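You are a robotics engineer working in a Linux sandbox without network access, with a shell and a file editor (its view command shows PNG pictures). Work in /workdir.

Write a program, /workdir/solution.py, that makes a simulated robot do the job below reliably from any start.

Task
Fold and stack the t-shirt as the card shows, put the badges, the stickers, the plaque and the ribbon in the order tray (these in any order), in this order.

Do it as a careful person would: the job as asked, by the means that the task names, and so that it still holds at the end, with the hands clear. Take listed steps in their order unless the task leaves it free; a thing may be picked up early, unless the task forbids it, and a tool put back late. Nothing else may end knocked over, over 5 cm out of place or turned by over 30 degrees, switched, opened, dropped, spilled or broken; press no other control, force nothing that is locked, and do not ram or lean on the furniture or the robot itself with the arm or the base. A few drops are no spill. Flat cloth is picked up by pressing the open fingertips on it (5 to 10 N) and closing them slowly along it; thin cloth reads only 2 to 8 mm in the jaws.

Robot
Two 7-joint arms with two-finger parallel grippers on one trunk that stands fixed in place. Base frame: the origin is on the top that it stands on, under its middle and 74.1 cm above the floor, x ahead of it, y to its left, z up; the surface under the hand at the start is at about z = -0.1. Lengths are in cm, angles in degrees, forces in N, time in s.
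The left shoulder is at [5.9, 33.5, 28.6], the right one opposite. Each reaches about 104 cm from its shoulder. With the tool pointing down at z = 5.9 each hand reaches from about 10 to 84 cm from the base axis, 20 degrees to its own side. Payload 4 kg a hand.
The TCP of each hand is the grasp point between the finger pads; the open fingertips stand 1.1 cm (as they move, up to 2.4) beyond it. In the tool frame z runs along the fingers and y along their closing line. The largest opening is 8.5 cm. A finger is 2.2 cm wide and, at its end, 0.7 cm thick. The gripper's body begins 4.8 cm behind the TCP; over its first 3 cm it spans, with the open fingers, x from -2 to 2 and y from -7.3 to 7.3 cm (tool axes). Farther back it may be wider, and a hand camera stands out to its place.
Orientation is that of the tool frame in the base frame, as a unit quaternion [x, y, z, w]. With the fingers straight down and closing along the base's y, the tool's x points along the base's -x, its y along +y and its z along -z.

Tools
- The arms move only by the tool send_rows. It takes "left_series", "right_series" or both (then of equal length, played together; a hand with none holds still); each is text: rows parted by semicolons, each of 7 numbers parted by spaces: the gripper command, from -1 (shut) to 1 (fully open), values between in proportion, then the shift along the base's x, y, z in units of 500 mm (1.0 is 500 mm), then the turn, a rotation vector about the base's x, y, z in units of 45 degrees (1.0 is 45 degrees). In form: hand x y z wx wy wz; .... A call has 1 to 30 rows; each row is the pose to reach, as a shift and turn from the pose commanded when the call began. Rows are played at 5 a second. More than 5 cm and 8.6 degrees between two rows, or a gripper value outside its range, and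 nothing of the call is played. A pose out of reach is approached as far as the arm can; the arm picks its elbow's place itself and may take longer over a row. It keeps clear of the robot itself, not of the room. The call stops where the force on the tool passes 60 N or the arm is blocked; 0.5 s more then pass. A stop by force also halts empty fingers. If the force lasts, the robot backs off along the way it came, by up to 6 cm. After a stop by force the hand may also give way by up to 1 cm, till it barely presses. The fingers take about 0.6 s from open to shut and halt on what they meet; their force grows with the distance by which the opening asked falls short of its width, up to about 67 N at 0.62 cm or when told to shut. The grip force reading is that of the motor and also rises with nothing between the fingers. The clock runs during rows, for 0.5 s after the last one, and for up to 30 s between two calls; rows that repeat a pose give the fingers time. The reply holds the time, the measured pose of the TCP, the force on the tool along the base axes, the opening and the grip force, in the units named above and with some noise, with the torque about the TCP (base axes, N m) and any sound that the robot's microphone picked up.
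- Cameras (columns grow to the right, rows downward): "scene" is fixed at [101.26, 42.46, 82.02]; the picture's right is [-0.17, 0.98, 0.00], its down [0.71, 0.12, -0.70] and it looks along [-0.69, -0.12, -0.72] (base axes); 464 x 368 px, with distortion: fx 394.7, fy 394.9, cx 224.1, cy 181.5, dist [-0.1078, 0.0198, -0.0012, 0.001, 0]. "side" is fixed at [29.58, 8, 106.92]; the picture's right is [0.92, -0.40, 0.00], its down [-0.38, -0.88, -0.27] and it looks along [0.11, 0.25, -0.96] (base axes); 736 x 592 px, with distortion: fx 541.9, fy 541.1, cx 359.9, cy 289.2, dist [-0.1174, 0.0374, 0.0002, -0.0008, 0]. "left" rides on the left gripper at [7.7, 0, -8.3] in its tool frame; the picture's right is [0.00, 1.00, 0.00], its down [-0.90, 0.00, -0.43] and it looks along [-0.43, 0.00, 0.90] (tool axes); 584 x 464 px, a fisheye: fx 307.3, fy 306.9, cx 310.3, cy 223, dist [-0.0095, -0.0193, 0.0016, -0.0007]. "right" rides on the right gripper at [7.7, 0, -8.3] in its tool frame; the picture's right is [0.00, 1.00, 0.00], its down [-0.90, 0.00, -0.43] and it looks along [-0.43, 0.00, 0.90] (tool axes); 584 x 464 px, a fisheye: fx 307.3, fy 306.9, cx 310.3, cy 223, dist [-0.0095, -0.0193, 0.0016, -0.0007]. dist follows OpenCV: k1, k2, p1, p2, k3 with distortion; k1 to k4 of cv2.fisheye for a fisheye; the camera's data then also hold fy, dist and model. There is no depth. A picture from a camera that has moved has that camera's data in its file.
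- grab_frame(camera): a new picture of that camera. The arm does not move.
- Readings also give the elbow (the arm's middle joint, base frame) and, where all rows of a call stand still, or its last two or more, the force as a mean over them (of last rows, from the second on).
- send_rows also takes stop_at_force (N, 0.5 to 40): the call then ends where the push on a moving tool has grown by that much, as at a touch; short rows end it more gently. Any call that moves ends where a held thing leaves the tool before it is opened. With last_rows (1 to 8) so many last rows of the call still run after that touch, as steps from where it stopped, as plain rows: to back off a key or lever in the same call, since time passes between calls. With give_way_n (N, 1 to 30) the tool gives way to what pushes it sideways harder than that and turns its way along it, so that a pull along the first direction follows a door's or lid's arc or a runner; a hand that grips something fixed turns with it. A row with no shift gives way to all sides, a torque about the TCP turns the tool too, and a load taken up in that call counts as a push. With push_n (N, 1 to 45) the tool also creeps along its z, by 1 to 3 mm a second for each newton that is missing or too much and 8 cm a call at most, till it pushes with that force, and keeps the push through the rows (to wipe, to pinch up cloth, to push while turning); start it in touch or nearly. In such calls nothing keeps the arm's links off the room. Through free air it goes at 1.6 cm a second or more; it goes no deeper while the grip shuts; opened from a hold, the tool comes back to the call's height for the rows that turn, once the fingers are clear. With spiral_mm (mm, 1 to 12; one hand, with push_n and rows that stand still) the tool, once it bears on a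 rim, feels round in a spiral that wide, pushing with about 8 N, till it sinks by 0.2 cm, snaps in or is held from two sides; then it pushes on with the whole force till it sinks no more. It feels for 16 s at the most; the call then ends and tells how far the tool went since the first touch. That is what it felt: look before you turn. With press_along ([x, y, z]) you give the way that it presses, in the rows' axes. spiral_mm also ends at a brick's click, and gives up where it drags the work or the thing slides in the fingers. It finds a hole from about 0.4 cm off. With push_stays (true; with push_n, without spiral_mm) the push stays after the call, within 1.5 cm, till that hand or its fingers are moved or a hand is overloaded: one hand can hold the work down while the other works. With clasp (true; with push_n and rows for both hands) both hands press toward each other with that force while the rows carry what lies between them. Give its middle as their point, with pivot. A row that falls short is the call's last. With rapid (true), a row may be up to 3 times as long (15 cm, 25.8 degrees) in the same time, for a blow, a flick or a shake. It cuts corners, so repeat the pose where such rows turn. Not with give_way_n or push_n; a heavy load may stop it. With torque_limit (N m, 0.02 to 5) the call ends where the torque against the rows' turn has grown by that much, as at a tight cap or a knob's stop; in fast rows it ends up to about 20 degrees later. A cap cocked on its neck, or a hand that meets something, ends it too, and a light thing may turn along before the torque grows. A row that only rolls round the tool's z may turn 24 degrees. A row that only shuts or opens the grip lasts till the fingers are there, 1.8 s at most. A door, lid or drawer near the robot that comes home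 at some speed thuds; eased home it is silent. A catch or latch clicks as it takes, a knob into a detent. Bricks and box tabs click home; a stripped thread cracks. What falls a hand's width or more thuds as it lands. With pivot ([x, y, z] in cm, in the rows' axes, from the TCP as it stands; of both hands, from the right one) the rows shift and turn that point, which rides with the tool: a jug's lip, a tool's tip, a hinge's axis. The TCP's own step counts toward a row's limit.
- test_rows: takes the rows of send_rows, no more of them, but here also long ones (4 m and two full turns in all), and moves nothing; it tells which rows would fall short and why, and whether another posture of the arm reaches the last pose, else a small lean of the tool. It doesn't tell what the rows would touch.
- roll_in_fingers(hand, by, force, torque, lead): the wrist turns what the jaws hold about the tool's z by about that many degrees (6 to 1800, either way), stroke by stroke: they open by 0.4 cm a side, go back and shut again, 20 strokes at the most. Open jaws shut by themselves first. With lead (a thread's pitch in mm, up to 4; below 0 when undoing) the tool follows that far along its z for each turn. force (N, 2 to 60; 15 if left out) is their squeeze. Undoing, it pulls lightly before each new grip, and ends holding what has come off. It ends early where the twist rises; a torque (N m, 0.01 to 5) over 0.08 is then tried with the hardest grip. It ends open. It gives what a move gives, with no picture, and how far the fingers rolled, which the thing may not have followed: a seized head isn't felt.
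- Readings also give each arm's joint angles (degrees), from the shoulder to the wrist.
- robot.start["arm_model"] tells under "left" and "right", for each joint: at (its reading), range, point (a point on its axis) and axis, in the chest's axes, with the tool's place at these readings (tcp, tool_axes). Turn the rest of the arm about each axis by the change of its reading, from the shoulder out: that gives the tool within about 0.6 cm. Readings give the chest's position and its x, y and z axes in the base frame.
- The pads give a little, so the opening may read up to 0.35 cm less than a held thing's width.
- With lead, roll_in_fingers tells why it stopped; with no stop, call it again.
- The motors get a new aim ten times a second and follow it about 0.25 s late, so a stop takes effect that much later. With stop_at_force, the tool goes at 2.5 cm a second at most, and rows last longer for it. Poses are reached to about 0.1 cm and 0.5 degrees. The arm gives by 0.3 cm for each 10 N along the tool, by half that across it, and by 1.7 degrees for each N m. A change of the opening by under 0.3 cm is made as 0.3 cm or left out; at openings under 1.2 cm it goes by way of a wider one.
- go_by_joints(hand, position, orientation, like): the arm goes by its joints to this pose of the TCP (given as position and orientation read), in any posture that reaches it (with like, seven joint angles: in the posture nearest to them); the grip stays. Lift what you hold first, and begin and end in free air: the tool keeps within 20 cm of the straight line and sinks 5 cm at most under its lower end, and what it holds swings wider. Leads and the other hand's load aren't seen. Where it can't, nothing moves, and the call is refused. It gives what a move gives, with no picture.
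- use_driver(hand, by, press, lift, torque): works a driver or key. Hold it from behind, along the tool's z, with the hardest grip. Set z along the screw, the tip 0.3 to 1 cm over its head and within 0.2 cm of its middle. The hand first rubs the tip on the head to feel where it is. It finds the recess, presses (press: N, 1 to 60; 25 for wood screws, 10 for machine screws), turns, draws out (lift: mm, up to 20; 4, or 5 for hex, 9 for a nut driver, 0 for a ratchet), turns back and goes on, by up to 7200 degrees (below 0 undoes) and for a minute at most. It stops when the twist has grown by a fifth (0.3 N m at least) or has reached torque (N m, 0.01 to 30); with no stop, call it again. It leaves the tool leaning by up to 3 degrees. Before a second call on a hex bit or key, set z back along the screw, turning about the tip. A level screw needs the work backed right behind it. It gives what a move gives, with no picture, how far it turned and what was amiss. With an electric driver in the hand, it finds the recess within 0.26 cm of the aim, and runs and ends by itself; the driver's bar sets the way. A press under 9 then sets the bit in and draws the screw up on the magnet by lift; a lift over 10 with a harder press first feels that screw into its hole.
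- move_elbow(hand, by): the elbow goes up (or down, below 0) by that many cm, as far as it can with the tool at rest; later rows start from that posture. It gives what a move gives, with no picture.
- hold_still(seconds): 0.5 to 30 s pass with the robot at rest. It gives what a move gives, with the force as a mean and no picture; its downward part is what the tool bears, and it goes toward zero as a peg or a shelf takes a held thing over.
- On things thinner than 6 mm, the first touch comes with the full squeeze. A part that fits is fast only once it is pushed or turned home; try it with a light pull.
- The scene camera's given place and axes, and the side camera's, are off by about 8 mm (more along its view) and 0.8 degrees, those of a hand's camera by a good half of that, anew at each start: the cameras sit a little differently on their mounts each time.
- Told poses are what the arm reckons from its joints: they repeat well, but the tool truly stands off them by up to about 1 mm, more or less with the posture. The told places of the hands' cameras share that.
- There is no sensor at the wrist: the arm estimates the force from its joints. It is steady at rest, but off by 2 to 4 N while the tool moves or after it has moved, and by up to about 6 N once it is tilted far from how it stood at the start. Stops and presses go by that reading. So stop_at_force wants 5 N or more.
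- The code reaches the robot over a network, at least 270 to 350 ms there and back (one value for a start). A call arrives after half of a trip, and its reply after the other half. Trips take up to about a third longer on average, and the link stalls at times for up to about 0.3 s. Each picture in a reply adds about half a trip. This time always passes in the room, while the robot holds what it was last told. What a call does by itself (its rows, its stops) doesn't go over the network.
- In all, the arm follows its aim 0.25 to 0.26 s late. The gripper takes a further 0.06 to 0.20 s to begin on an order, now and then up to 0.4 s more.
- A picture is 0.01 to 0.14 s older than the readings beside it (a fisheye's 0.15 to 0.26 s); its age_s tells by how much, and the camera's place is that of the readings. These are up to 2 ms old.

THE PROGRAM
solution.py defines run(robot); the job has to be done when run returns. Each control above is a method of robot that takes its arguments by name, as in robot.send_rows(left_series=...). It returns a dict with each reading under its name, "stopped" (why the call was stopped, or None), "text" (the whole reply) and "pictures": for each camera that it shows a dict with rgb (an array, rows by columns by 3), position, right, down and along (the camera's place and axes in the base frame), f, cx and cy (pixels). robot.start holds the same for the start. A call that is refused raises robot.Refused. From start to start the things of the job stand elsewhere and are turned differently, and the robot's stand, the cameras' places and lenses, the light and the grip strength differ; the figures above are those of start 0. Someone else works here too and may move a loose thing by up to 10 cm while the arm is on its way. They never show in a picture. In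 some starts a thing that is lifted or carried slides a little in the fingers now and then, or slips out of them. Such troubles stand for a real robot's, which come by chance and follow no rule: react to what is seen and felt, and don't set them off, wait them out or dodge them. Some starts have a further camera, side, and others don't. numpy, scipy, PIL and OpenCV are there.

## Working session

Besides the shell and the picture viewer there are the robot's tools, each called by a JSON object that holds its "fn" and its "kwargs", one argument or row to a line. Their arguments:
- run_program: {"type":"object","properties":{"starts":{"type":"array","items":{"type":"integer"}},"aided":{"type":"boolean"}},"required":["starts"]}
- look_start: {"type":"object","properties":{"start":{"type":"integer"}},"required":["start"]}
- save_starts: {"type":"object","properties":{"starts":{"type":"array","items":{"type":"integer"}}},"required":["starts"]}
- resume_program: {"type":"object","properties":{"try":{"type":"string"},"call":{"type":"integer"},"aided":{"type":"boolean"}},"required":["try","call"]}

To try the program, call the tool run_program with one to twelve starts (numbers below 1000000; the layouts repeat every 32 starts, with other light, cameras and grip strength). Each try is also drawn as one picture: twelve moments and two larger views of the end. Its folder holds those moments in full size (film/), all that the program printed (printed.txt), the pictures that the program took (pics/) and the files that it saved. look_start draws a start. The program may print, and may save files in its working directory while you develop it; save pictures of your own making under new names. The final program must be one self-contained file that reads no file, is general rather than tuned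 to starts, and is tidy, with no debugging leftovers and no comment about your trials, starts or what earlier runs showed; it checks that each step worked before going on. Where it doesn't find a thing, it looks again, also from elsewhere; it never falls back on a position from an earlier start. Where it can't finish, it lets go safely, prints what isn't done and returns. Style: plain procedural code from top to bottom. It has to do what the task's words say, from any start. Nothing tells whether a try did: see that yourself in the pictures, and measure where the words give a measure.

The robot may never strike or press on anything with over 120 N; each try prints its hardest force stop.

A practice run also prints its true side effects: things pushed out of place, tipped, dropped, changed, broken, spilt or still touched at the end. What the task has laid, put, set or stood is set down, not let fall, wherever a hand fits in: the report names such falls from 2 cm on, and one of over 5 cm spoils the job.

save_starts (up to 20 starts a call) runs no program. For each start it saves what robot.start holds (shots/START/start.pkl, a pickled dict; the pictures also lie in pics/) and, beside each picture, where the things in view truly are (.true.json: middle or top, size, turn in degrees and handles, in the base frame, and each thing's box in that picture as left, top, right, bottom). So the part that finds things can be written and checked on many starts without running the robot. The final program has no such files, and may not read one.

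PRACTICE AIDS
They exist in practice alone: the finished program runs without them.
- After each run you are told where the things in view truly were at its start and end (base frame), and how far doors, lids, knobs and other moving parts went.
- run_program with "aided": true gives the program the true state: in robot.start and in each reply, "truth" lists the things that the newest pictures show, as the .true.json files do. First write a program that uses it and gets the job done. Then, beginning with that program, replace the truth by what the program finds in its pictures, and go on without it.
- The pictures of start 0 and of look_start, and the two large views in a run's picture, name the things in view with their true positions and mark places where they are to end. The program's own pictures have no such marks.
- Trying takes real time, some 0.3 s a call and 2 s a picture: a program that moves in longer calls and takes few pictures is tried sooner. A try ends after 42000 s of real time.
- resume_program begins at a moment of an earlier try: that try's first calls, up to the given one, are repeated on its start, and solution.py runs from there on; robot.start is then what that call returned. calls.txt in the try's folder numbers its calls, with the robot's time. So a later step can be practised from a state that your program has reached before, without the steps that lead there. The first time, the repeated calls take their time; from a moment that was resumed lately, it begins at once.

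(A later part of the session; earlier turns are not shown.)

```bash
cd /workdir/dev; cat p1.py
```

```text
"""Folds the t-shirt, lays it on its pile and then puts the four small things into the order tray.

Lengths are in cm and angles in degrees, in the base frame. A pose is the 4 x 4 matrix of the tool's axes
at the point between the shut fingertips.
"""
import contextlib
import itertools

import cv2
import numpy as np
from scipy import ndimage, optimize
from scipy.spatial import cKDTree
from scipy.spatial.transform import Rotation

HANDS = ("left", "right")
UP = np.array([0.0, 0.0, 1.0])
TCP_TO_TIP = 2.4
FULLY_OPEN = 8.5
HOVER = 13.0

# Balls (x, y, z, radius) that cover a hand, in the tool's axes, and the radii of all balls of an arm.
HAND_BALLS = np.array([
    [0, 0, -2.8, 1.7], [0, 3.7, -7.5, 2.7], [0, -3.7, -7.5, 2.7], [0, 0, -12, 4.7], [0, 0, -17.5, 4.2],
    [0, 0, -22.5, 4.2], [0, 0, -27.5, 4.3], [6.9, 0, -11.3, 2.8], [5.2, 2.2, -18, 3.0], [5.2, -2.2, -18, 3.0]])
RADII = np.r_[4.9, 4.9, 4.9, 4.9, 5.3, 5.3, 4.8, 4.6, 4.4, 4.3, 4.6, 4.6, HAND_BALLS[:, 3]]
MARGIN = 3.0
UNWORKABLE = 50  # the cost of a stroke in which an arm touches something
LIMIT_MARGINS = np.array([20, 12, 20, 8, 20, 8, 14])

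arms = {}
now = {"joints": {}, "pose": {}, "opening": dict.fromkeys(HANDS, FULLY_OPEN), "loaded": set()}
room = {}


class Trouble(Exception):
    """A step did not go as planned."""


def unit(v):
    return v / np.linalg.norm(v, axis=-1, keepdims=True)


def heading(v):
    return np.degrees(np.arctan2(v[..., 1], v[..., 0]))


def toward(angle):
    angle = np.radians(angle)
    return np.stack([np.cos(angle), np.sin(angle), 0 * angle], -1)


def wrap(angle):
    return (angle + 180) % 360 - 180


def other(hand):
    return "left" if hand == "right" else "right"


def right_of(direction):
    return np.cross(direction, UP)


def on_table(point, height=0.0):
    return point * [1, 1, 0] + UP * (room["table"] + height)


def pose_from(axes, place):
    return np.r_[np.c_[axes, place], [[0, 0, 0, 1]]]


# ---------------------------------------------------------------- the arms and what is in their way

def spheres(centres, radius, margin=MARGIN):
    """Obstacles are rows of x, y, z, radius and the gap that an arm should keep from them."""
    centres = np.asarray(centres, float)
    sizes = [np.broadcast_to(size, centres.shape[:-1])[..., None] for size in (radius, margin)]
    return np.concatenate([centres] + sizes, -1)


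def half_space(point, normal, margin=MARGIN):
    return spheres([point - 1e5 * normal], 1e5, margin)


def read_arms(start):
    chest, turn = np.array(start["chest position"]), np.array(start["chest axes"])
    fixed = [spheres([[0, 0, 1], [0, 0, 6], [-7, 0, 6]], [5.0, 4.4, 5.0], 2.0), spheres(np.linspace([-1, 0, 9], [-22, 0, 92], 22), 2.3)]
    for hand in HANDS:
        model = start["arm_model"][hand]
        points, axes = chest + model["point"] @ turn, unit(model["axis"] @ turn)
        twists = np.zeros((7, 4, 4))
        twists[:, :3, :3] = np.cross(np.eye(3), axes[:, None])
        twists[:, :3, 3] = np.cross(points, axes)
        tool_axes = Rotation.from_matrix((model["tool_axes"] @ turn).T).as_matrix()
        tip = chest + model["tcp"] @ turn + TCP_TO_TIP * tool_axes[:, 2]
        shoulder, elbow, wrist = points[1::2]
        balls = np.r_[shoulder + np.outer([0.37, 0.53, 0.68, 0.83], elbow - shoulder), elbow + np.outer([-2.3, 2.3], axes[3]),
                      elbow + np.outer([0.22, 0.42, 0.62, 0.81], wrist - elbow), wrist + np.outer([-1.7, 1.7], axes[5]),
                      tip + HAND_BALLS[:, :3] @ tool_axes.T]
        foot = points[0] * [1, 1, 0]
        fixed += [spheres(foot + np.outer([2, 7, 12, 17, 22], UP), 4.9), spheres([foot + UP * shoulder[2]], 7.5)]
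        arms[hand] = {"at": np.array(model["at"]), "range": np.array(model["range"]).T, "twists": twists, "foot": foot,
                      "sense": np.sign(axes[0, 2]), "tool": pose_from(tool_axes, tip), "balls": np.c_[balls, np.ones(len(balls))],
                      "links": np.r_[1, 2, 2, 2, 2, 2, 3, 3, 4, 4, 4, 4, [6] * len(HAND_BALLS)]}
    room.update(table=0.0, obstacles={"robot": np.concatenate(fixed)})


def forward(hand, joints):
    """Poses and ball centres for an array (..., 7) of joint angles."""
    arm = arms[hand]
    angles = np.radians(joints - arm["at"])[..., None, None]
    links = np.eye(4) + np.sin(angles) * arm["twists"] + (1 - np.cos(angles)) * (arm["twists"] @ arm["twists"])
    for k in range(1, 7):
        links[..., k, :, :] = links[..., k - 1, :, :] @ links[..., k, :, :]
    return links[..., 6, :, :] @ arm["tool"], np.einsum("...bij,bj->...bi", links[..., arm["links"], :3, :], arm["balls"])


def nearest(balls, others=None, floor=0.0):
    """The obstacle that each ball comes nearest to: the room, the table raised by floor, or the other arm's balls."""
    around = np.concatenate(list(room["obstacles"].values()) + [half_space(on_table(UP, floor), UP, 1.0)])
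    around = np.broadcast_to(around, balls.shape[:-2] + around.shape)
    if others is not None:
        around = np.concatenate([around, spheres(np.broadcast_to(others, balls.shape), RADII)], -2)
    centres = np.swapaxes(around[..., :3], -1, -2)
    distance = np.sqrt(np.abs((balls ** 2).sum(-1)[..., None] + (centres ** 2).sum(-2)[..., None, :] - 2 * balls @ centres))
    leeway = (distance - RADII[:, None] - around[..., None, :, 3]) / around[..., None, :, 4]
    return np.take_along_axis(around, leeway.argmin(-1)[..., None], -2)


def closeness(balls, near):
    """For each ball: 0 with the wished gap to its obstacle or more, 1 where they touch."""
    return np.maximum(1 - (np.linalg.norm(balls - near[..., :3], axis=-1) - RADII - near[..., 3]) / near[..., 4], 0)


def tightness(hand, joints, other_joints, floor=0.0):
    balls = forward(hand, joints)[1]
    return closeness(balls, nearest(balls, forward(other(hand), other_joints)[1], floor)).max(-1)


# ---------------------------------------------------------------- planning strokes

def station(tip, closing, lean=0 * UP, twist=40, tilt=35, level=False):
    """A row of a track: the fingertips' place, the heading of the jaws' closing line, the way that the wrist should
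    lean (a vector, in degrees), how many degrees each may easily be off, and whether the closing line must keep its slope."""
    return np.r_[tip, closing, lean[:2], 57 / twist, 57 / tilt, 30 * level]


def fill_in(tracks):
    """Adds stations to tracks of equal length until they lie close. Also returns the indices of the given ones."""
    tracks = np.array(tracks)
    change = np.diff(tracks, axis=1)
    steps = np.maximum(np.linalg.norm(change[..., :3], axis=-1) / 14, np.linalg.norm(change[..., 3:6], axis=-1) / 35)
    marks = np.r_[0, np.cumsum(np.floor(steps.max(0)) + 1)].astype(int)
    blend = np.array([np.interp(np.arange(marks[-1] + 1), marks, row) for row in np.eye(len(marks))])
    return blend.T @ tracks, marks


def halved(series):
    """Series (tries, stations, values) with a further station in the middle of each step."""
    doubled = np.repeat(series, 2, axis=1)
    return (doubled[:, 1:] + doubled[:, :-1]) / 2


def wished_axes(track):
    """The tool's x and z axes that a track asks for."""
    flat = track.reshape(-1, track.shape[-1])
    lean = Rotation.from_rotvec(np.c_[-flat[:, 5], flat[:, 4], 0 * flat[:, 0]], degrees=True)
    return [lean.apply(axis).reshape(track.shape[:-1] + (3,)) for axis in (toward(flat[:, 3] + 90), -UP)]


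def first_guesses(hand, track):
    """Pairs of a track, with the jaws either way round, and rough joint angles, for each winding of the wrist."""
    reach = (track[:, :3] - arms[hand]["foot"]) * [1, 1, 0]
    far = np.interp(np.linalg.norm(reach, axis=1), [55, 75], [0, 1])
    reach[:, 0] += far * np.maximum(40 - reach[:, 0], 0)  # a long reach passes in front of the other arm
    bearing = np.degrees(np.unwrap(np.radians(heading(reach))))
    guesses = []
    for half_turns in range(-5, 6):
        turned = track + 180 * half_turns * np.eye(9)[3]
        roll = turned[:, 3] + 90 - bearing
        if abs(roll.max() + roll.min()) / 2 < 165:
            joints = [0, 25, 0, 95, 0, 55, 0] + np.outer(far, [0, 35, 0, -50, 0, 0, 0])
            joints[:, [0, 6]] = arms[hand]["sense"] * np.c_[bearing, roll]
            guesses.append((turned, joints))
    return guesses


def improve(hand, track, joints, others, stride):
    """One Gauss-Newton step on joint angles (tries, stations, 7). Returns them and each try's cost before the step.
    From station to station the joints change as little as they can, because that is how the arm follows rows."""
    nudged = joints + 0.01 * np.eye(8, 7, -1)[:, None, None]
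    poses, balls = forward(hand, nudged)
    poses = poses[..., :3, :]
    x, z = wished_axes(track)
    low, high = arms[hand]["range"]
    misfit = np.concatenate([
        4 * (poses[..., 3] - track[..., :3]), (poses[..., 0] - x) * track[..., 6:7], (poses[..., 2] - z) * track[..., 7:8],
        (poses[..., 2, 1:2] - np.cross(z, x)[..., 2:]) * track[..., 8:], 5 * closeness(balls, nearest(balls[0], others)) ** 1.5,
        5 * np.maximum(1 - np.minimum(nudged - low, high - nudged) / LIMIT_MARGINS, 0) ** 1.5,
        nudged[..., [2, 4]] / 120, np.maximum(1 - nudged[..., [3, 5]] / [35, 15], 0) * [3, 1]], -1)
    slopes = np.moveaxis(misfit[1:] - misfit[0], 0, -2) / 0.01
    motion = np.moveaxis((poses[1:] - poses[0]) * [30, 30, 30, 1], 0, 2).reshape(joints.shape + (12,))
    swivel = np.linalg.eigh(motion @ np.swapaxes(motion, -1, -2))[1][..., 0]
    swivel = unit(swivel[:, 1:] + swivel[:, :-1] * np.sign((swivel[:, 1:] * swivel[:, :-1]).sum(-1))[..., None])
    springs = np.eye(7) / 70 ** 2 + swivel[..., None] * swivel[..., None, :] / np.clip(stride / 3, 0.4, 2) ** 2
    tries, count = joints.shape[:2]
    steps, chain = np.diff(joints, axis=1), np.diff(np.eye(count), axis=0)
    pulls = (springs @ steps[..., None])[..., 0]
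    stiffness = np.einsum("kmn,tkij->tminj", chain[:, :, None] * chain[:, None], springs, optimize=True)
    for k in range(count):
        stiffness[:, k, :, k] += slopes[:, k] @ np.swapaxes(slopes[:, k], -1, -2) + np.eye(7) * 0.02 / stride
    gradient = (slopes @ misfit[0][..., None])[..., 0] + chain.T @ pulls
    change = np.linalg.solve(stiffness.reshape(tries, 7 * count, -1), gradient.reshape(tries, -1, 1)).reshape(joints.shape)
    cost = (misfit[0] ** 2).sum(-1)
    cost[:, 1:] += (pulls * steps).sum(-1)
    return joints - change / np.maximum(np.abs(change).max(-1, keepdims=True) / stride, 1), cost.max(1)


def plan(tracks, hands=HANDS, finely=True):
    """Plans a stroke along one track, or along two at once, with whichever hands suit best.
    Returns its cost and, for each hand, which track it takes, its joint angles and its poses."""
    tracks, marks = fill_in(tracks)
    alone = {}
    for hand in hands:
        guesses = [(k,) + guess for k, track in enumerate(tracks) for guess in first_guesses(hand, track)]
        index, turned, joints = (np.array(column) for column in zip(*guesses))
        upright = forward(other(hand), np.zeros(7))[1]
        for stride in np.geomspace(12, 5, 14):
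            joints, cost = improve(hand, turned, joints, upright, stride)
        alone[hand] = [(hand,) + option for option in zip(cost, index, turned, joints)]
    if len(tracks) == 1:
        teams = [(option,) for hand in hands for option in alone[hand]]
        extra = [np.abs(team[0][4][0] - now["joints"][team[0][0]]).max() / 400 for team in teams]
    else:
        teams = [(a, b) for a in alone["left"] for b in alone["right"] if a[2] != b[2]]
        extra = [4 * (tightness("left", a[4], b[4]) ** 2).mean() for a, b in teams]
    order = np.argsort([sum(min(option[1], 15 + np.log1p(option[1])) for option in team) + more for team, more in zip(teams, extra)])
    teams = [teams[k] for k in order[:3 if len(tracks) == 2 else 1]]
    members = {options[0][0]: options for options in zip(*teams)}
    turned, joints = ({h: np.array([option[k] for option in members[h]]) for h in members} for k in (3, 4))
    if finely:
        turned, joints, marks = {h: halved(turned[h]) for h in members}, {h: halved(joints[h]) for h in members}, 2 * marks
    cost = {}
    for stride in np.geomspace(12, 0.5, 8 * len(tracks)):
        for h in members:
            others = forward(other(h), joints[other(h)])[1] if len(tracks) == 2 else None
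            joints[h], cost[h] = improve(h, turned[h], joints[h], others, stride)
    if finely:
        passing = {h: forward(h, halved(halved(joints[h])))[1] for h in members}
        for h, balls in passing.items():
            tight = closeness(balls, nearest(balls, passing.get(other(h)))).max((1, 2))
            cost[h] = np.maximum(cost[h], UNWORKABLE * tight ** 5)
    best = np.argmin(sum(cost.values()))
    stroke = {"cost": max(c[best] for c in cost.values()), "marks": marks, "index": {}, "joints": {}, "poses": {}}
    for h in members:
        poses = forward(h, joints[h][best])[0]
        poses[:, :3, 3] = turned[h][best, :, :3]
        stroke["index"][h], stroke["joints"][h], stroke["poses"][h] = int(members[h][best][2]), joints[h][best], poses
    return stroke


# ---------------------------------------------------------------- moving

def measured_pose(hand):
    axes = Rotation.from_quat(now["reply"][hand + "_orientation"]).as_matrix()
    return pose_from(axes, now["reply"][hand + "_position"] + TCP_TO_TIP * axes[:, 2])


def turn_between(a, b):
    return Rotation.from_matrix(b[..., :3, :3] @ a[:3, :3].T).as_rotvec(degrees=True)


def part_way(a, b, share):
    axes = Rotation.from_rotvec(share * turn_between(a, b), degrees=True).as_matrix() @ a[:3, :3]
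    return pose_from(axes, a[:3, 3] + share * (b - a)[:3, 3])


def shifted(pose, by):
    return pose_from(pose[:3, :3], pose[:3, 3] + by)


def take_in(reply, aims):
    """Notes a reply and the poses that are now commanded. Returns whether the hands reached their aims."""
    now["reply"] = reply
    arrived = not reply.get("stopped")
    for hand in HANDS:
        now["joints"][hand] = np.array(reply[hand + "_joint angles"], float)
        pose = measured_pose(hand)
        aim = aims.get(hand, now["pose"].get(hand, pose))
        off = max(np.linalg.norm(pose[:3, 3] - aim[:3, 3]), np.linalg.norm(turn_between(pose, aim)) / 3)
        now["pose"][hand] = aim if off < 0.9 and not reply.get("stopped") else pose
        arrived = arrived and off < 2
    return arrived


def move(robot, ways, pace=4.6, **options):
    """Takes one or both hands through equally long lists of (pose, opening), at most pace cm a row."""
    tcp = lambda poses: poses[..., :3, 3] - TCP_TO_TIP * poses[..., :3, 2]
    rows = {h: [(now["pose"][h], now["opening"][h])] for h in ways}
    legs = list(zip(*ways.values()))
    for ends, most in zip(legs, np.broadcast_to(pace, len(legs))):
        starts = [rows[h][-1] for h in ways]
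        steps = 1 + int(max(max(np.linalg.norm(tcp(b[0]) - tcp(a[0])) / most, np.linalg.norm(turn_between(a[0], b[0])) / 7.9)
                            for a, b in zip(starts, ends)))
        for h, (a, was), (b, opening) in zip(ways, starts, ends):
            rows[h] += [(part_way(a, b, share), was + share * (opening - was)) for share in np.arange(1, steps + 1) / steps]
    for first in range(1, len(rows[next(iter(ways))]), 30):
        series, aims = {}, {}
        for h in ways:
            poses, openings = (np.array(column) for column in zip(*rows[h][first:first + 30]))
            table = np.c_[np.clip(2 * openings / FULLY_OPEN - 1, -1, 1), (tcp(poses) - tcp(now["pose"][h])) / 50,
                          turn_between(now["pose"][h], poses) / 45]
            series[h + "_series"] = ";".join(" ".join(f"{value:.5f}" for value in row) for row in table)
            aims[h], now["opening"][h] = poses[-1], openings[-1]
        if not take_in(robot.send_rows(**series, **options), aims):
            if now["reply"]["stopped"] and "stop_at_force" in options:
                return
            raise Trouble(now["reply"]["stopped"] or "an arm fell short of its aim")


def move_past(robot, ways, pace=4.6):
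    """Like move, but a step that the arms cannot quite reach is left out, unless it is the last."""
    while True:
        try:
            return move(robot, ways, pace)
        except Trouble:
            gaps = sum(np.array([np.linalg.norm((pose - now["pose"][h])[:3, 3]) for pose, _ in way]) for h, way in ways.items())
            ways = {h: way[np.argmin(gaps) + 1:] for h, way in ways.items()}
            if now["reply"]["stopped"] or not any(ways.values()):
                raise


def find_route(hand, start, goal, other_joints, attempt):
    """Corners of a free way through the joint angles, well above the table; None where none is found.
    Two trees of free ways grow from both ends toward the same random aims until they meet."""
    along = lambda a, b: tightness(hand, np.linspace(a, b, 30), other_joints, HOVER - 1.5)
    direct = along(start, goal)
    if direct[-1] > 0.95:
        return None
    if attempt < 2 and direct.max() < max(direct[0] + 0.1, direct[-1] + 0.1, 0.3):
        return [goal]
    dice, (low, high) = np.random.default_rng(attempt), arms[hand]["range"]
    trees = [[([end], max(tight + 0.1, 0.3))] for end, tight in ((start, direct[0]), (goal, direct[-1]))]
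    for spread in np.linspace(0.5, 2, 120):
        shares = (dice.uniform(-0.5, 1.5, (10, 1)) + 0.4 * dice.normal(size=(10, 7))).clip(0, 1)
        stray = spread * dice.normal(size=(10, 7)) * dice.uniform(size=(10, 1)) * [30, 25, 15, 25, 15, 25, 30]
        aims, arrived = np.clip(start + shares * (goal - start) + stray, low + 12, high - 12), [{}, {}]
        for tree, ways in zip(trees, arrived):
            tips = np.array([way[-1] for way, _ in tree])
            nearby = np.linalg.norm((tips[:, None] - aims) * [4, 4, 3, 3, 2, 2, 1], axis=-1).argmin(0)
            for k, tight in enumerate(along(tips[nearby], aims).T):
                way, allowed = tree[nearby[k]]
                free = np.argmax(np.r_[tight, np.inf] > allowed)
                if free == len(tight):
                    ways[k] = way + [aims[k]]
                    tree.append((ways[k], np.clip(tight[-1] + 0.1, 0.3, allowed)))
                elif free > 3:
                    tree.append((way + [way[-1] + (aims[k] - way[-1]) * 0.7 * free / len(tight)], allowed))
        routes = [way + arrived[1][k][-2::-1] for k, way in arrived[0].items() if k in arrived[1]]
        if routes:
            route = min(routes, key=lambda way: np.abs(np.diff(way, axis=0)).max(1).sum())
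            for k in range(len(route) - 2, 0, -1):
                if along(route[k - 1], route[k + 1]).max() < 0.3:
                    del route[k]
            return route[1:]
    return None


def go(robot, hand, joints, splits=2):
    """Takes an arm straight through its joint angles. Where the robot declines that: in halves, and at last by rows."""
    pose = forward(hand, joints)[0]
    try:
        reply = robot.go_by_joints(hand=hand, position=(pose[:3, 3] - TCP_TO_TIP * pose[:3, 2]).tolist(),
                                   orientation=Rotation.from_matrix(pose[:3, :3]).as_quat().tolist(), like=joints.tolist())
    except robot.Refused:
        if splits:
            for part in ((now["joints"][hand] + joints) / 2, joints):
                go(robot, hand, part, splits - 1)
        else:
            move(robot, {hand: [(step, now["opening"][hand]) for step in forward(hand, np.linspace(now["joints"][hand], joints, 5))[0][1:]]})
        return
    if not take_in(reply, {hand: pose}):
        raise Trouble(reply["stopped"] or "an arm fell short of its aim")


def parking(hand, busy, away_from):
    """Joint angles at which an arm is clear of the other arm's (busy) and out of the view down on a place."""
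    here = now["joints"][hand]
    bent = [(-12, 128, 64), (5, 112, 63), (-8, 100, 88), (22, 92, 66), (-25, 100, 100)]
    options = np.array([here] + [[turn, a, 0, b, 0, c, roll] for turn in range(-130, 131, 13) for a, b, c in bent
                                 for roll in (np.clip(here[6], -120, 120), 0)])
    balls, others = forward(hand, options)[1], forward(other(hand), busy)[1]
    apart = (np.linalg.norm(balls[:, :, None] - others.reshape(-1, 3), axis=-1) - RADII[:, None] - np.tile(RADII, len(busy))).min((1, 2))
    tight = closeness(balls, nearest(balls, None, HOVER - 1.5) * [1, 1, 1, 1, 2]).max(1)
    over = np.linalg.norm((balls - away_from)[:, 10:, :2], axis=-1).min(1)
    passing = forward(hand, np.linspace(here, options, 6))[1]
    barred = closeness(passing, nearest(passing)).max((0, 2))
    cost = 100 * tight ** 2 + 2 * barred ** 2 + 5 * np.maximum(8 - apart, 0) + np.maximum(32 - over, 0) + np.abs(options - here).max(1) / 20
    return options[np.argmin(cost)]


def journeys(goals, attempt):
    """Ways to take the hands to their goals one after the other, if need be with one of them making room first.
    Each is a list of (hand, joint angles), and comes with a measure of how awkward it is."""
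    goals = [(h, joints) for h, joints in goals.items() if np.abs(joints - now["joints"][h]).max() > 0.5]
    orders = list(itertools.permutations(goals))
    if len(goals) == 2:
        orders += [(None,) + order for order in orders]
    for order in orders:
        at, legs, awkward = dict(now["joints"]), [], -len(goals)
        for step in order:
            if step is None:
                first, goal = order[1]
                step = other(first), parking(other(first), np.linspace(at[first], goal, 6), forward(first, goal)[0][:3, 3])
            hand, goal = step
            route = find_route(hand, at[hand], goal, at[other(hand)], attempt)
            if route is None:
                break
            at[hand] = goal
            legs += [(hand, corner) for corner in route]
            tilted = 1 + forward(hand, np.array(route))[0][:, 2, 2]
            awkward += np.sum(1 + 6 * tilted + 6 * tightness(hand, np.array(route), at[other(hand)]) ** 2)
        else:
            yield awkward, legs
            if awkward < 2:
                return


def travel(robot, goals):
    """Takes empty hands through free air to their goals (joint angles). Where the robot declines a way, seeks another."""
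    for attempt in range(4):
        _, legs = min(journeys(goals, attempt), key=lambda journey: journey[0], default=(0, None))
        try:
            if legs is not None:
                for hand, corner in legs:
                    go(robot, hand, corner)
                return
        except Trouble:
            if now["reply"]["stopped"]:
                raise
    raise Trouble("there is no free way for the arms")


def get_ready(robot, stroke, keep_in_view=None):
    """Brings the hands to where a stroke begins; a hand that has no part in it moves out of the way."""
    if stroke["cost"] > UNWORKABLE:
        raise Trouble("the arms cannot reach there")
    goals = {h: joints[0] for h, joints in stroke["joints"].items()}
    if len(goals) == 1:
        (hand, joints), = stroke["joints"].items()
        place = stroke["poses"][hand][0, :3, 3] if keep_in_view is None else keep_in_view
        goals = {other(hand): parking(other(hand), joints, place), **goals}
    travel(robot, goals)
```

```bash
cd /workdir/dev; cat p2.py p3.py
```

```text
# ---------------------------------------------------------------- seeing

# A colour is a hue, how far it may be off, and the least saturation.
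GREEN, BLUE, SUNNY = (132, 36, 0.26), (219, 22, 0.3), (40, 32, 0.35)
mounts = {hand: np.eye(4) for hand in HANDS}


def view_of(picture, hand):
    """A hand camera's picture with its colours evened out and a mask of what the robot itself does not hide."""
    f, cx, cy = picture["f"], picture["cx"], picture["cy"]
    rows, columns = np.indices(picture["rgb"].shape[:2])
    across, down = np.abs(columns - cx) / f, (rows - cy) / f
    fingers = down > np.where(across < 0.27, 0.52, np.maximum(0.1, 0.55 * across - 0.13)) * (now["opening"][hand] > 8)
    view = {"hand": hand, "lens": np.array([[f, 0, cx], [0, picture["fy"], cy], [0, 0, 1]]), "dist": np.array(picture["dist"], float),
            "told": pose_from(np.c_[picture["right"], picture["down"], picture["along"]], picture["position"]),
            "grey": cv2.cvtColor(picture["rgb"], cv2.COLOR_RGB2GRAY), "clear": np.uint8((np.hypot(across, down) < 1.02) & ~fingers)}
    own, others = (spheres(forward(h, now["joints"][h])[1], RADII) for h in (hand, other(hand)))
    balls = np.r_[own[:-len(HAND_BALLS)], others, room["obstacles"]["robot"]]
    sizes = f * (balls[:, 3] + 1.5) / np.linalg.norm(balls[:, :3] - picture["position"], axis=1)
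    for (column, row), size in zip(pixels_of(view, balls[:, :3]), sizes):
        cv2.circle(view["clear"], (int(column), int(row)), int(size), 0, -1)
    rgb = cv2.GaussianBlur(picture["rgb"].astype(np.float32), (0, 0), 0.7)
    for dull in (0.33, 0.2):
        plain = (view["clear"] > 0) & (cv2.cvtColor(rgb, cv2.COLOR_RGB2HSV)[..., 1] < dull)
        rgb *= 128 / np.median(np.r_[rgb[plain], [[128] * 3]], axis=0)
    view["hsv"] = cv2.cvtColor(rgb, cv2.COLOR_RGB2HSV)
    return view


def snap(robot, hand):
    return view_of(robot.grab_frame(camera=hand)["pictures"][hand], hand)


def pixels_of(view, points):
    camera = view["told"] @ mounts[view["hand"]]
    local = (points - camera[:3, 3]) @ camera[:3, :3]
    reach = np.linalg.norm(local[..., :2], axis=-1, keepdims=True) + 1e-9
    angle = np.arctan2(reach, local[..., 2:])
    bent = np.where(angle < 1.3, angle * np.polyval(np.r_[view["dist"][::-1], 1], angle ** 2), 100)
    return local[..., :2] * bent / reach * view["lens"].diagonal()[:2] + view["lens"][:2, 2]


def coloured(view, colour):
    hue, saturation, value = cv2.split(view["hsv"])
    return (np.abs(wrap(hue - colour[0])) < colour[1]) & (saturation > colour[2]) & (value > 25)


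def grid_about(middle, forwards, half, cell):
    """A level square of points; its first index runs along forwards, its second to the right of that."""
    steps = np.arange(-half, half, cell) + cell / 2
    return middle + steps[:, None, None] * forwards + steps[:, None] * right_of(forwards)


def shares(views, grid, colours):
    """For each colour, the share of the views that show it at each point; and which points are seen at all."""
    seen, shown = 0.0, 0.0
    for view in views:
        pixels = pixels_of(view, grid).astype(np.float32)
        sample = lambda mask: cv2.remap(np.float32(mask * view["clear"]), pixels, None, cv2.INTER_LINEAR)
        seen = seen + sample(np.ones(view["hsv"].shape[:2]))
        shown = shown + np.array([sample(coloured(view, colour)) for colour in colours])
    return shown / np.maximum(seen, max(len(views) / 4.5, 1)), seen > 0.99


def matched_rays(views):
    """For the marks that two views have in common: the numbers of both views and the rays in each camera's axes."""
    sift, matcher, marks = cv2.SIFT_create(900, contrastThreshold=0.025), cv2.BFMatcher(), []
    for number, view in enumerate(views):
        keys, looks = sift.detectAndCompute(view["grey"], view["clear"])
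        if len(keys) > 5:
            pixels = np.array([[key.pt for key in keys]]) - 0.25
            flat = cv2.fisheye.undistortPoints(pixels, view["lens"], view["dist"])[0]
            marks.append((number, unit(np.c_[flat, np.ones(len(flat))]), looks))
    numbers, rays = [], []
    for (i, rays_i, looks_i), (j, rays_j, looks_j) in itertools.combinations(marks, 2):
        for best, second in matcher.knnMatch(looks_i, looks_j, k=2):
            if best.distance < 0.75 * second.distance:
                numbers.append((i, j))
                rays.append((rays_i[best.queryIdx], rays_j[best.trainIdx]))
    if len(rays) < 50:
        raise Trouble("the pictures have too little in common")
    return np.array(numbers), np.array(rays)


def crossings(views, numbers, rays):
    """Where pairs of rays come closest, by what angle (radians) they miss, and whether they cross at a good angle."""
    cameras = np.array([view["told"] @ mounts[view["hand"]] for view in views])[numbers]
    a, b = np.einsum("nkij,nkj->kni", cameras[..., :3, :3], rays)
    base, normal = cameras[:, 1, :3, 3] - cameras[:, 0, :3, 3], np.cross(a, b)
    sine = np.linalg.norm(normal, axis=1)
    depth_a, depth_b = ((np.cross(base, ray) * normal).sum(1) / sine ** 2 for ray in (b, a))
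    miss = (base * normal).sum(1) / np.linalg.norm(np.c_[np.cross(base, a), np.cross(base, b)], axis=1)
    return cameras[:, 0, :3, 3] + depth_a[:, None] * a, miss, (np.minimum(depth_a, depth_b) > 12) & (sine > 0.12)


def calibrate(views):
    """Finds how the cameras truly sit on the hands. Returns the places of the marks that the views have in common."""
    numbers, rays = matched_rays(views)

    def misses(errors):
        for hand, error in zip(HANDS, errors.reshape(2, 6)):
            mounts[hand] = pose_from(Rotation.from_rotvec(error[:3], degrees=True).as_matrix(), error[3:])
        miss = crossings(views, numbers, rays)[1] / tolerance
        return np.r_[miss / np.hypot(1, miss), errors]

    errors = np.zeros(12)
    for tolerance in (0.02, 0.006, 0.002):
        errors = optimize.least_squares(misses, errors).x
    misses(errors)
    points, miss, sound = crossings(views, numbers, rays)
    return points[sound & (np.abs(miss) < 0.003)]


# ---------------------------------------------------------------- finding the things

ITEMS = ("ribbon", "plaque", "stickers", "badges")  # by their hues, from purple through red to yellow
# For each thing: its colour, the least and the most area that it covers, and the height of its outline.
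looks = {"shirt": (GREEN, 120, 2000, 0.4), "pile": (GREEN, 250, 900, 3.0), "tray": (BLUE, 200, 600, 3.1)}
things = {}
FOUR_SIDES, TWO_SIDES = (135, 45, -45, -135), (45, -45)


def patches(mask, grid):
    mask = cv2.morphologyEx(np.uint8(mask), cv2.MORPH_CLOSE, np.ones((3, 3)))
    return [grid[c[:, 0, 1], c[:, 0, 0]] for c in cv2.findContours(mask, cv2.RETR_EXTERNAL, cv2.CHAIN_APPROX_NONE)[0] if len(c) > 12]


def hull_of(outline):
    return cv2.convexHull(np.float32(outline[:, :2]))


def area_of(outline):
    return cv2.contourArea(hull_of(outline))


def distance_from(outline, points):
    """How far points lie outside the convex hull of an outline; below 0 inside."""
    corners = hull_of(outline)[:, 0]
    sides = unit(np.roll(corners, -1, 0) - corners)
    normals = np.c_[sides[:, 1], -sides[:, 0]]
    return (points[..., :2] @ normals.T - (normals * corners).sum(1)).max(-1)


def box_of(outline):
    """Middle, direction of the long side, length and width of the tightest rectangle round an outline."""
    middle, sides, angle = cv2.minAreaRect(hull_of(outline))
    return on_table(np.r_[middle, 0]), toward(np.float64(angle + 90 * (sides[1] > sides[0]))), max(sides), min(sides)


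def note_card(marks):
    """The card is the steep plane with the most marks. The arms keep off it and off whatever is behind it."""
    marks = marks[(marks[:, 2] > 3) & (marks[:, 2] < 45) & (np.linalg.norm(marks, axis=1) < 130)]
    if len(marks) < 60:
        return
    a, b, c = marks[np.random.default_rng(0).integers(len(marks), size=(3, 400))]
    normals = unit(np.cross(b - a, c - a) + 1e-9)
    within = (np.abs(marks @ normals.T - (normals * a).sum(1)) < 0.6) & (np.abs(normals[:, 2]) < 0.55)
    marks = marks[within[:, within.sum(0).argmax()]]
    if len(marks) < 60:
        return
    marks = marks[cKDTree(marks).query(marks, 3)[0][:, -1] < 4]
    middle = marks.mean(0)
    normal = np.linalg.svd(marks - middle, full_matrices=False)[2][2]
    back = unit(normal * [1, 1, 0]) * np.sign(normal[:2] @ middle[:2])
    side, slope = right_of(back), UP - back * normal[2] / (normal @ back)
    across = (marks - middle) @ side
    foot = middle - slope * middle[2] + np.outer(np.linspace(across.min() - 2, across.max() + 2, 12), side)
    room["back"], room["card"] = back, np.r_[foot - 2.5 * back, foot + 20 * back]
    room["obstacles"]["card"] = spheres(np.concatenate([foot + slope * z + 2.5 * back for z in np.linspace(2, 28, 7)]), 3.2)
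    room["obstacles"]["wall"] = half_space(foot[0] + 32 * slope, -back, 4.0)


def note_things(views):
    """Picks the things out of the patches of colour on which the views agree."""
    grid = grid_about(on_table(25 * toward(0), 1.8), toward(0), 95, 0.4)
    within_reach = np.min([np.linalg.norm(grid - arms[hand]["foot"], axis=-1) for hand in HANDS], 0) < 92
    searched = within_reach & ((grid - room["card"][0]) @ room["back"] < 18) & (distance_from(room["card"], grid) > 0)

    def sized(mask, least, most):
        return [p for p in patches(mask & searched, grid) if least < area_of(p) < most and box_of(p)[2] < 3.6 * box_of(p)[3]]

    hues = np.arange(258, 425, 6)
    green, blue, *bright = shares(views, grid, [GREEN, BLUE] + [(hue, 9, 0.4) for hue in hues])[0]
    cloth, trays = sized(green > 0.6, *looks["shirt"][1:3]), sized(blue > 0.6, *looks["tray"][1:3])
    squareness = lambda p: area_of(p) / np.prod(box_of(p)[2:])
    if len(cloth) < 2 or not trays:
        return
    things["pile"], things["tray"] = max(cloth, key=squareness), max(trays, key=squareness)
    things["shirt"] = max((p for p in cloth if p is not things["pile"]), key=area_of)
    small, chosen = [], []
    for hue, share in zip(hues, bright):
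        for patch in sized(share > 0.55, 7, 45) + sized(share > 0.8, 7, 45):
            outside = distance_from(patch, grid)
            if box_of(patch)[2] < 9 and share[outside < 0].max() > 0.85 and share[np.abs(outside - 3) < 1].mean() < 0.22:
                small.append((share[outside < 0].sum(), hue, patch))
    for _, hue, patch in sorted(small, key=lambda entry: -entry[0]):
        if all(distance_from(taken, patch.mean(0)) > 0.5 for taken in cloth + [entry[1] for entry in chosen]):
            chosen.append((hue, patch))
    chosen.sort(key=lambda entry: sum(distance_from(things[name], entry[1].mean(0)) for name in ("pile", "tray")))
    if len(chosen) >= len(ITEMS):
        for name, (hue, patch) in zip(ITEMS, sorted(chosen[:len(ITEMS)], key=lambda entry: entry[0])):
            things[name], looks[name] = patch, ((hue, 15, 0.3), 9, 60, 2.5)


def keep_off(names):
    """Makes the rims of these things obstacles for the arms."""
    rims = [on_table(things[name][::max(round(len(things[name]) / box_of(things[name])[2]), 1)], 2.4) for name in names]
    room["obstacles"]["things"] = spheres(np.concatenate(rims + [np.zeros((0, 3))]), 0.9, 2.0)


def plan_round(spot, closing, rolls, hands=HANDS, leans=np.zeros((4, 2))):
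    """A stroke that rolls a hand above a spot, so that its camera looks from several sides."""
    strokes = [plan([[station(spot, closing + way * roll, lean, twist=60, tilt=20) for roll, lean in zip(rolls, leans)]], hands) for way in (1, -1)]
    effort = lambda stroke: stroke["cost"] + sum(np.abs(joints[0] - now["joints"][h]).max() for h, joints in stroke["joints"].items()) / 300
    return min(strokes, key=effort)


def look_round(robot, stroke):
    (hand, poses), = stroke["poses"].items()
    views = [snap(robot, hand)]
    for start, end in zip(stroke["marks"], stroke["marks"][1:]):
        move(robot, {hand: [(pose, FULLY_OPEN) for pose in poses[start + 1:end + 1]]})
        views.append(snap(robot, hand))
    return views


def survey(robot):
    """Looks all round with both hands, from further places if need be."""
    views = [snap(robot, hand) for hand in HANDS]
    between = np.mean([now["pose"][hand][1, 3] for hand in HANDS])
    for ahead, aside, height in ((30, between, 36), (36, between / 3, 42), (28, 1.4 * between, 42)):
        rounds = {}
        for hand, sign in zip(HANDS, (1, -1)):
            spot, leans = np.array([ahead, aside + 19 * sign, height]), np.array([[0, 0], [-14, 0], [0, 0], [-8, -10 * sign]])
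            stroke = plan_round(spot, heading(spot - arms[hand]["foot"]) + 90, FOUR_SIDES, [hand], leans)
            if stroke["cost"] < 10:
                rounds[hand] = stroke
        travel(robot, {hand: stroke["joints"][hand][0] for hand, stroke in rounds.items()})
        for stroke in rounds.values():
            views += look_round(robot, stroke)
        note_card(calibrate(views))
        if "card" in room:
            note_things(views)
        if ITEMS[0] in things:
            things["shirt"] = trace(views, "shirt")[0]
            return
    raise Trouble("not all things of the job are to be seen")


def open_hands(robot, hands=HANDS):
    ways = {hand: [(now["pose"][hand], FULLY_OPEN)] for hand in hands if now["opening"][hand] < FULLY_OPEN}
    if ways:
        move(robot, ways)


def trace(views, name, height=None, reach=16):
    """A thing's outline near its last known place, or None; and whether all of it is seen."""
    colour, least, most, usual = looks[name]
    last, _, length, _ = box_of(things[name])
    grid = grid_about(on_table(last, height or usual), toward(0), length / 2 + reach, 0.1 if name in ITEMS else 0.15)
    (share,), seen = shares(views, grid, [colour])
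    found = [p for p in patches(share > min(0.5 + 0.03 * len(views), 0.75), grid) if least / 2 < area_of(p) < most]
    if name in ITEMS:
        found = [p for p in found if all(distance_from(things[n], p.mean(0)) > -0.5 for n in ITEMS + ("pile",) if n != name)]
    if not found:
        return None, False
    outline = min(found, key=lambda p: (np.linalg.norm(p.mean(0) - last) + 10) / area_of(p))
    rim = grid[seen & ~ndimage.binary_erosion(seen, iterations=2)]
    return outline, area_of(outline) > least and np.sum(cKDTree(rim).query(outline)[0] < 0.2) < 3


def look_at(robot, name, above, rolls=FOUR_SIDES, height=None):
    """Measures a thing's outline from above, with further looks until all of it is seen. Returns the views."""
    last, lengthwise, _, _ = box_of(things[name])
    views, aim = [], last
    open_hands(robot)
    for attempt in range(6):
        stroke = plan_round(on_table(aim, above), heading(lengthwise) + 45, rolls)
        if stroke["cost"] < 20:
            get_ready(robot, stroke)
            views += look_round(robot, stroke)
        outline, whole = trace(views, name, height, 16 + 7 * attempt * (name in ITEMS)) if views else (None, False)
        if outline is None:
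            views, aim, above = [], last + 10 * toward(137.0 * attempt), min(above + 6, 42)
        elif whole and np.linalg.norm(box_of(outline)[0] - aim) < above / 4 or attempt >= 2:
            things[name] = outline
            return views
        else:
            views, aim, rolls = [], box_of(outline)[0], FOUR_SIDES
    raise Trouble(f"the {name} cannot be found")


def has_moved(view, name, least_share):
    """Whether a view shows that a thing no longer lies where it was measured."""
    middle, _, length, _ = box_of(things[name])
    grid = grid_about(on_table(middle, looks[name][3]), toward(0), length / 2 + 4, 0.2)
    (shown,), seen = shares([view], grid, [(looks[name][0][0], 70 if name in ITEMS else 180, 0.15)])
    inside = seen & (distance_from(things[name], grid) < -0.3)
    return inside.sum() > 50 and shown[inside].mean() < least_share


def leeway_on_table(points):
    """How far points are from all that stands on the table, except the shirt. The table is known to reach
    as far as things stand on it."""
    ring = toward(np.arange(0, 360, 30))
    standing = [things[name] for name in things if name != "shirt"] + [5.2 * ring] + [arms[h]["foot"] + 6.2 * ring for h in HANDS]
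    axes = np.array([room["back"], -room["back"], right_of(room["back"]), -right_of(room["back"])])
    edges = (np.concatenate(standing + [room["card"][:12] + 6 * room["back"]]) @ axes.T).max(0)
    return np.min([(edges - points @ axes.T).min(-1) + 1] + [distance_from(p, points) for p in standing + [room["card"]]], 0)


def feel_table(robot):
    """Touches a bare spot near the shirt with shut fingers, to learn the table's height."""
    spots = grid_about(things["shirt"].mean(0), toward(0), 30, 2).reshape(-1, 3)
    bare = np.minimum(leeway_on_table(spots), distance_from(things["shirt"], spots))
    spot = spots[np.argmin(5 * np.maximum(9 - bare, 0) + np.linalg.norm(spots - 32 * toward(0), axis=1))]
    stroke = plan([[station(on_table(spot, height), 0, twist=200, tilt=5) for height in (HOVER + 3, 0)]])
    get_ready(robot, stroke)
    (hand, poses), = stroke["poses"].items()
    move(robot, {hand: [(shifted(poses[-1], 2 * UP), 0)]})
    move(robot, {hand: [(shifted(poses[-1], -2.5 * UP), 0)]}, pace=0.16, stop_at_force=7)
    touched, pose, push = now["reply"]["stopped"], measured_pose(hand), now["reply"][hand + "_ft_force"][2]
    move(robot, {hand: [(shifted(pose, UP), 0), (poses[0], FULLY_OPEN)]})
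    if not touched:
        raise Trouble("the table was not felt")
    room["table"] = pose[2, 3] - abs(pose[2, 0])
```

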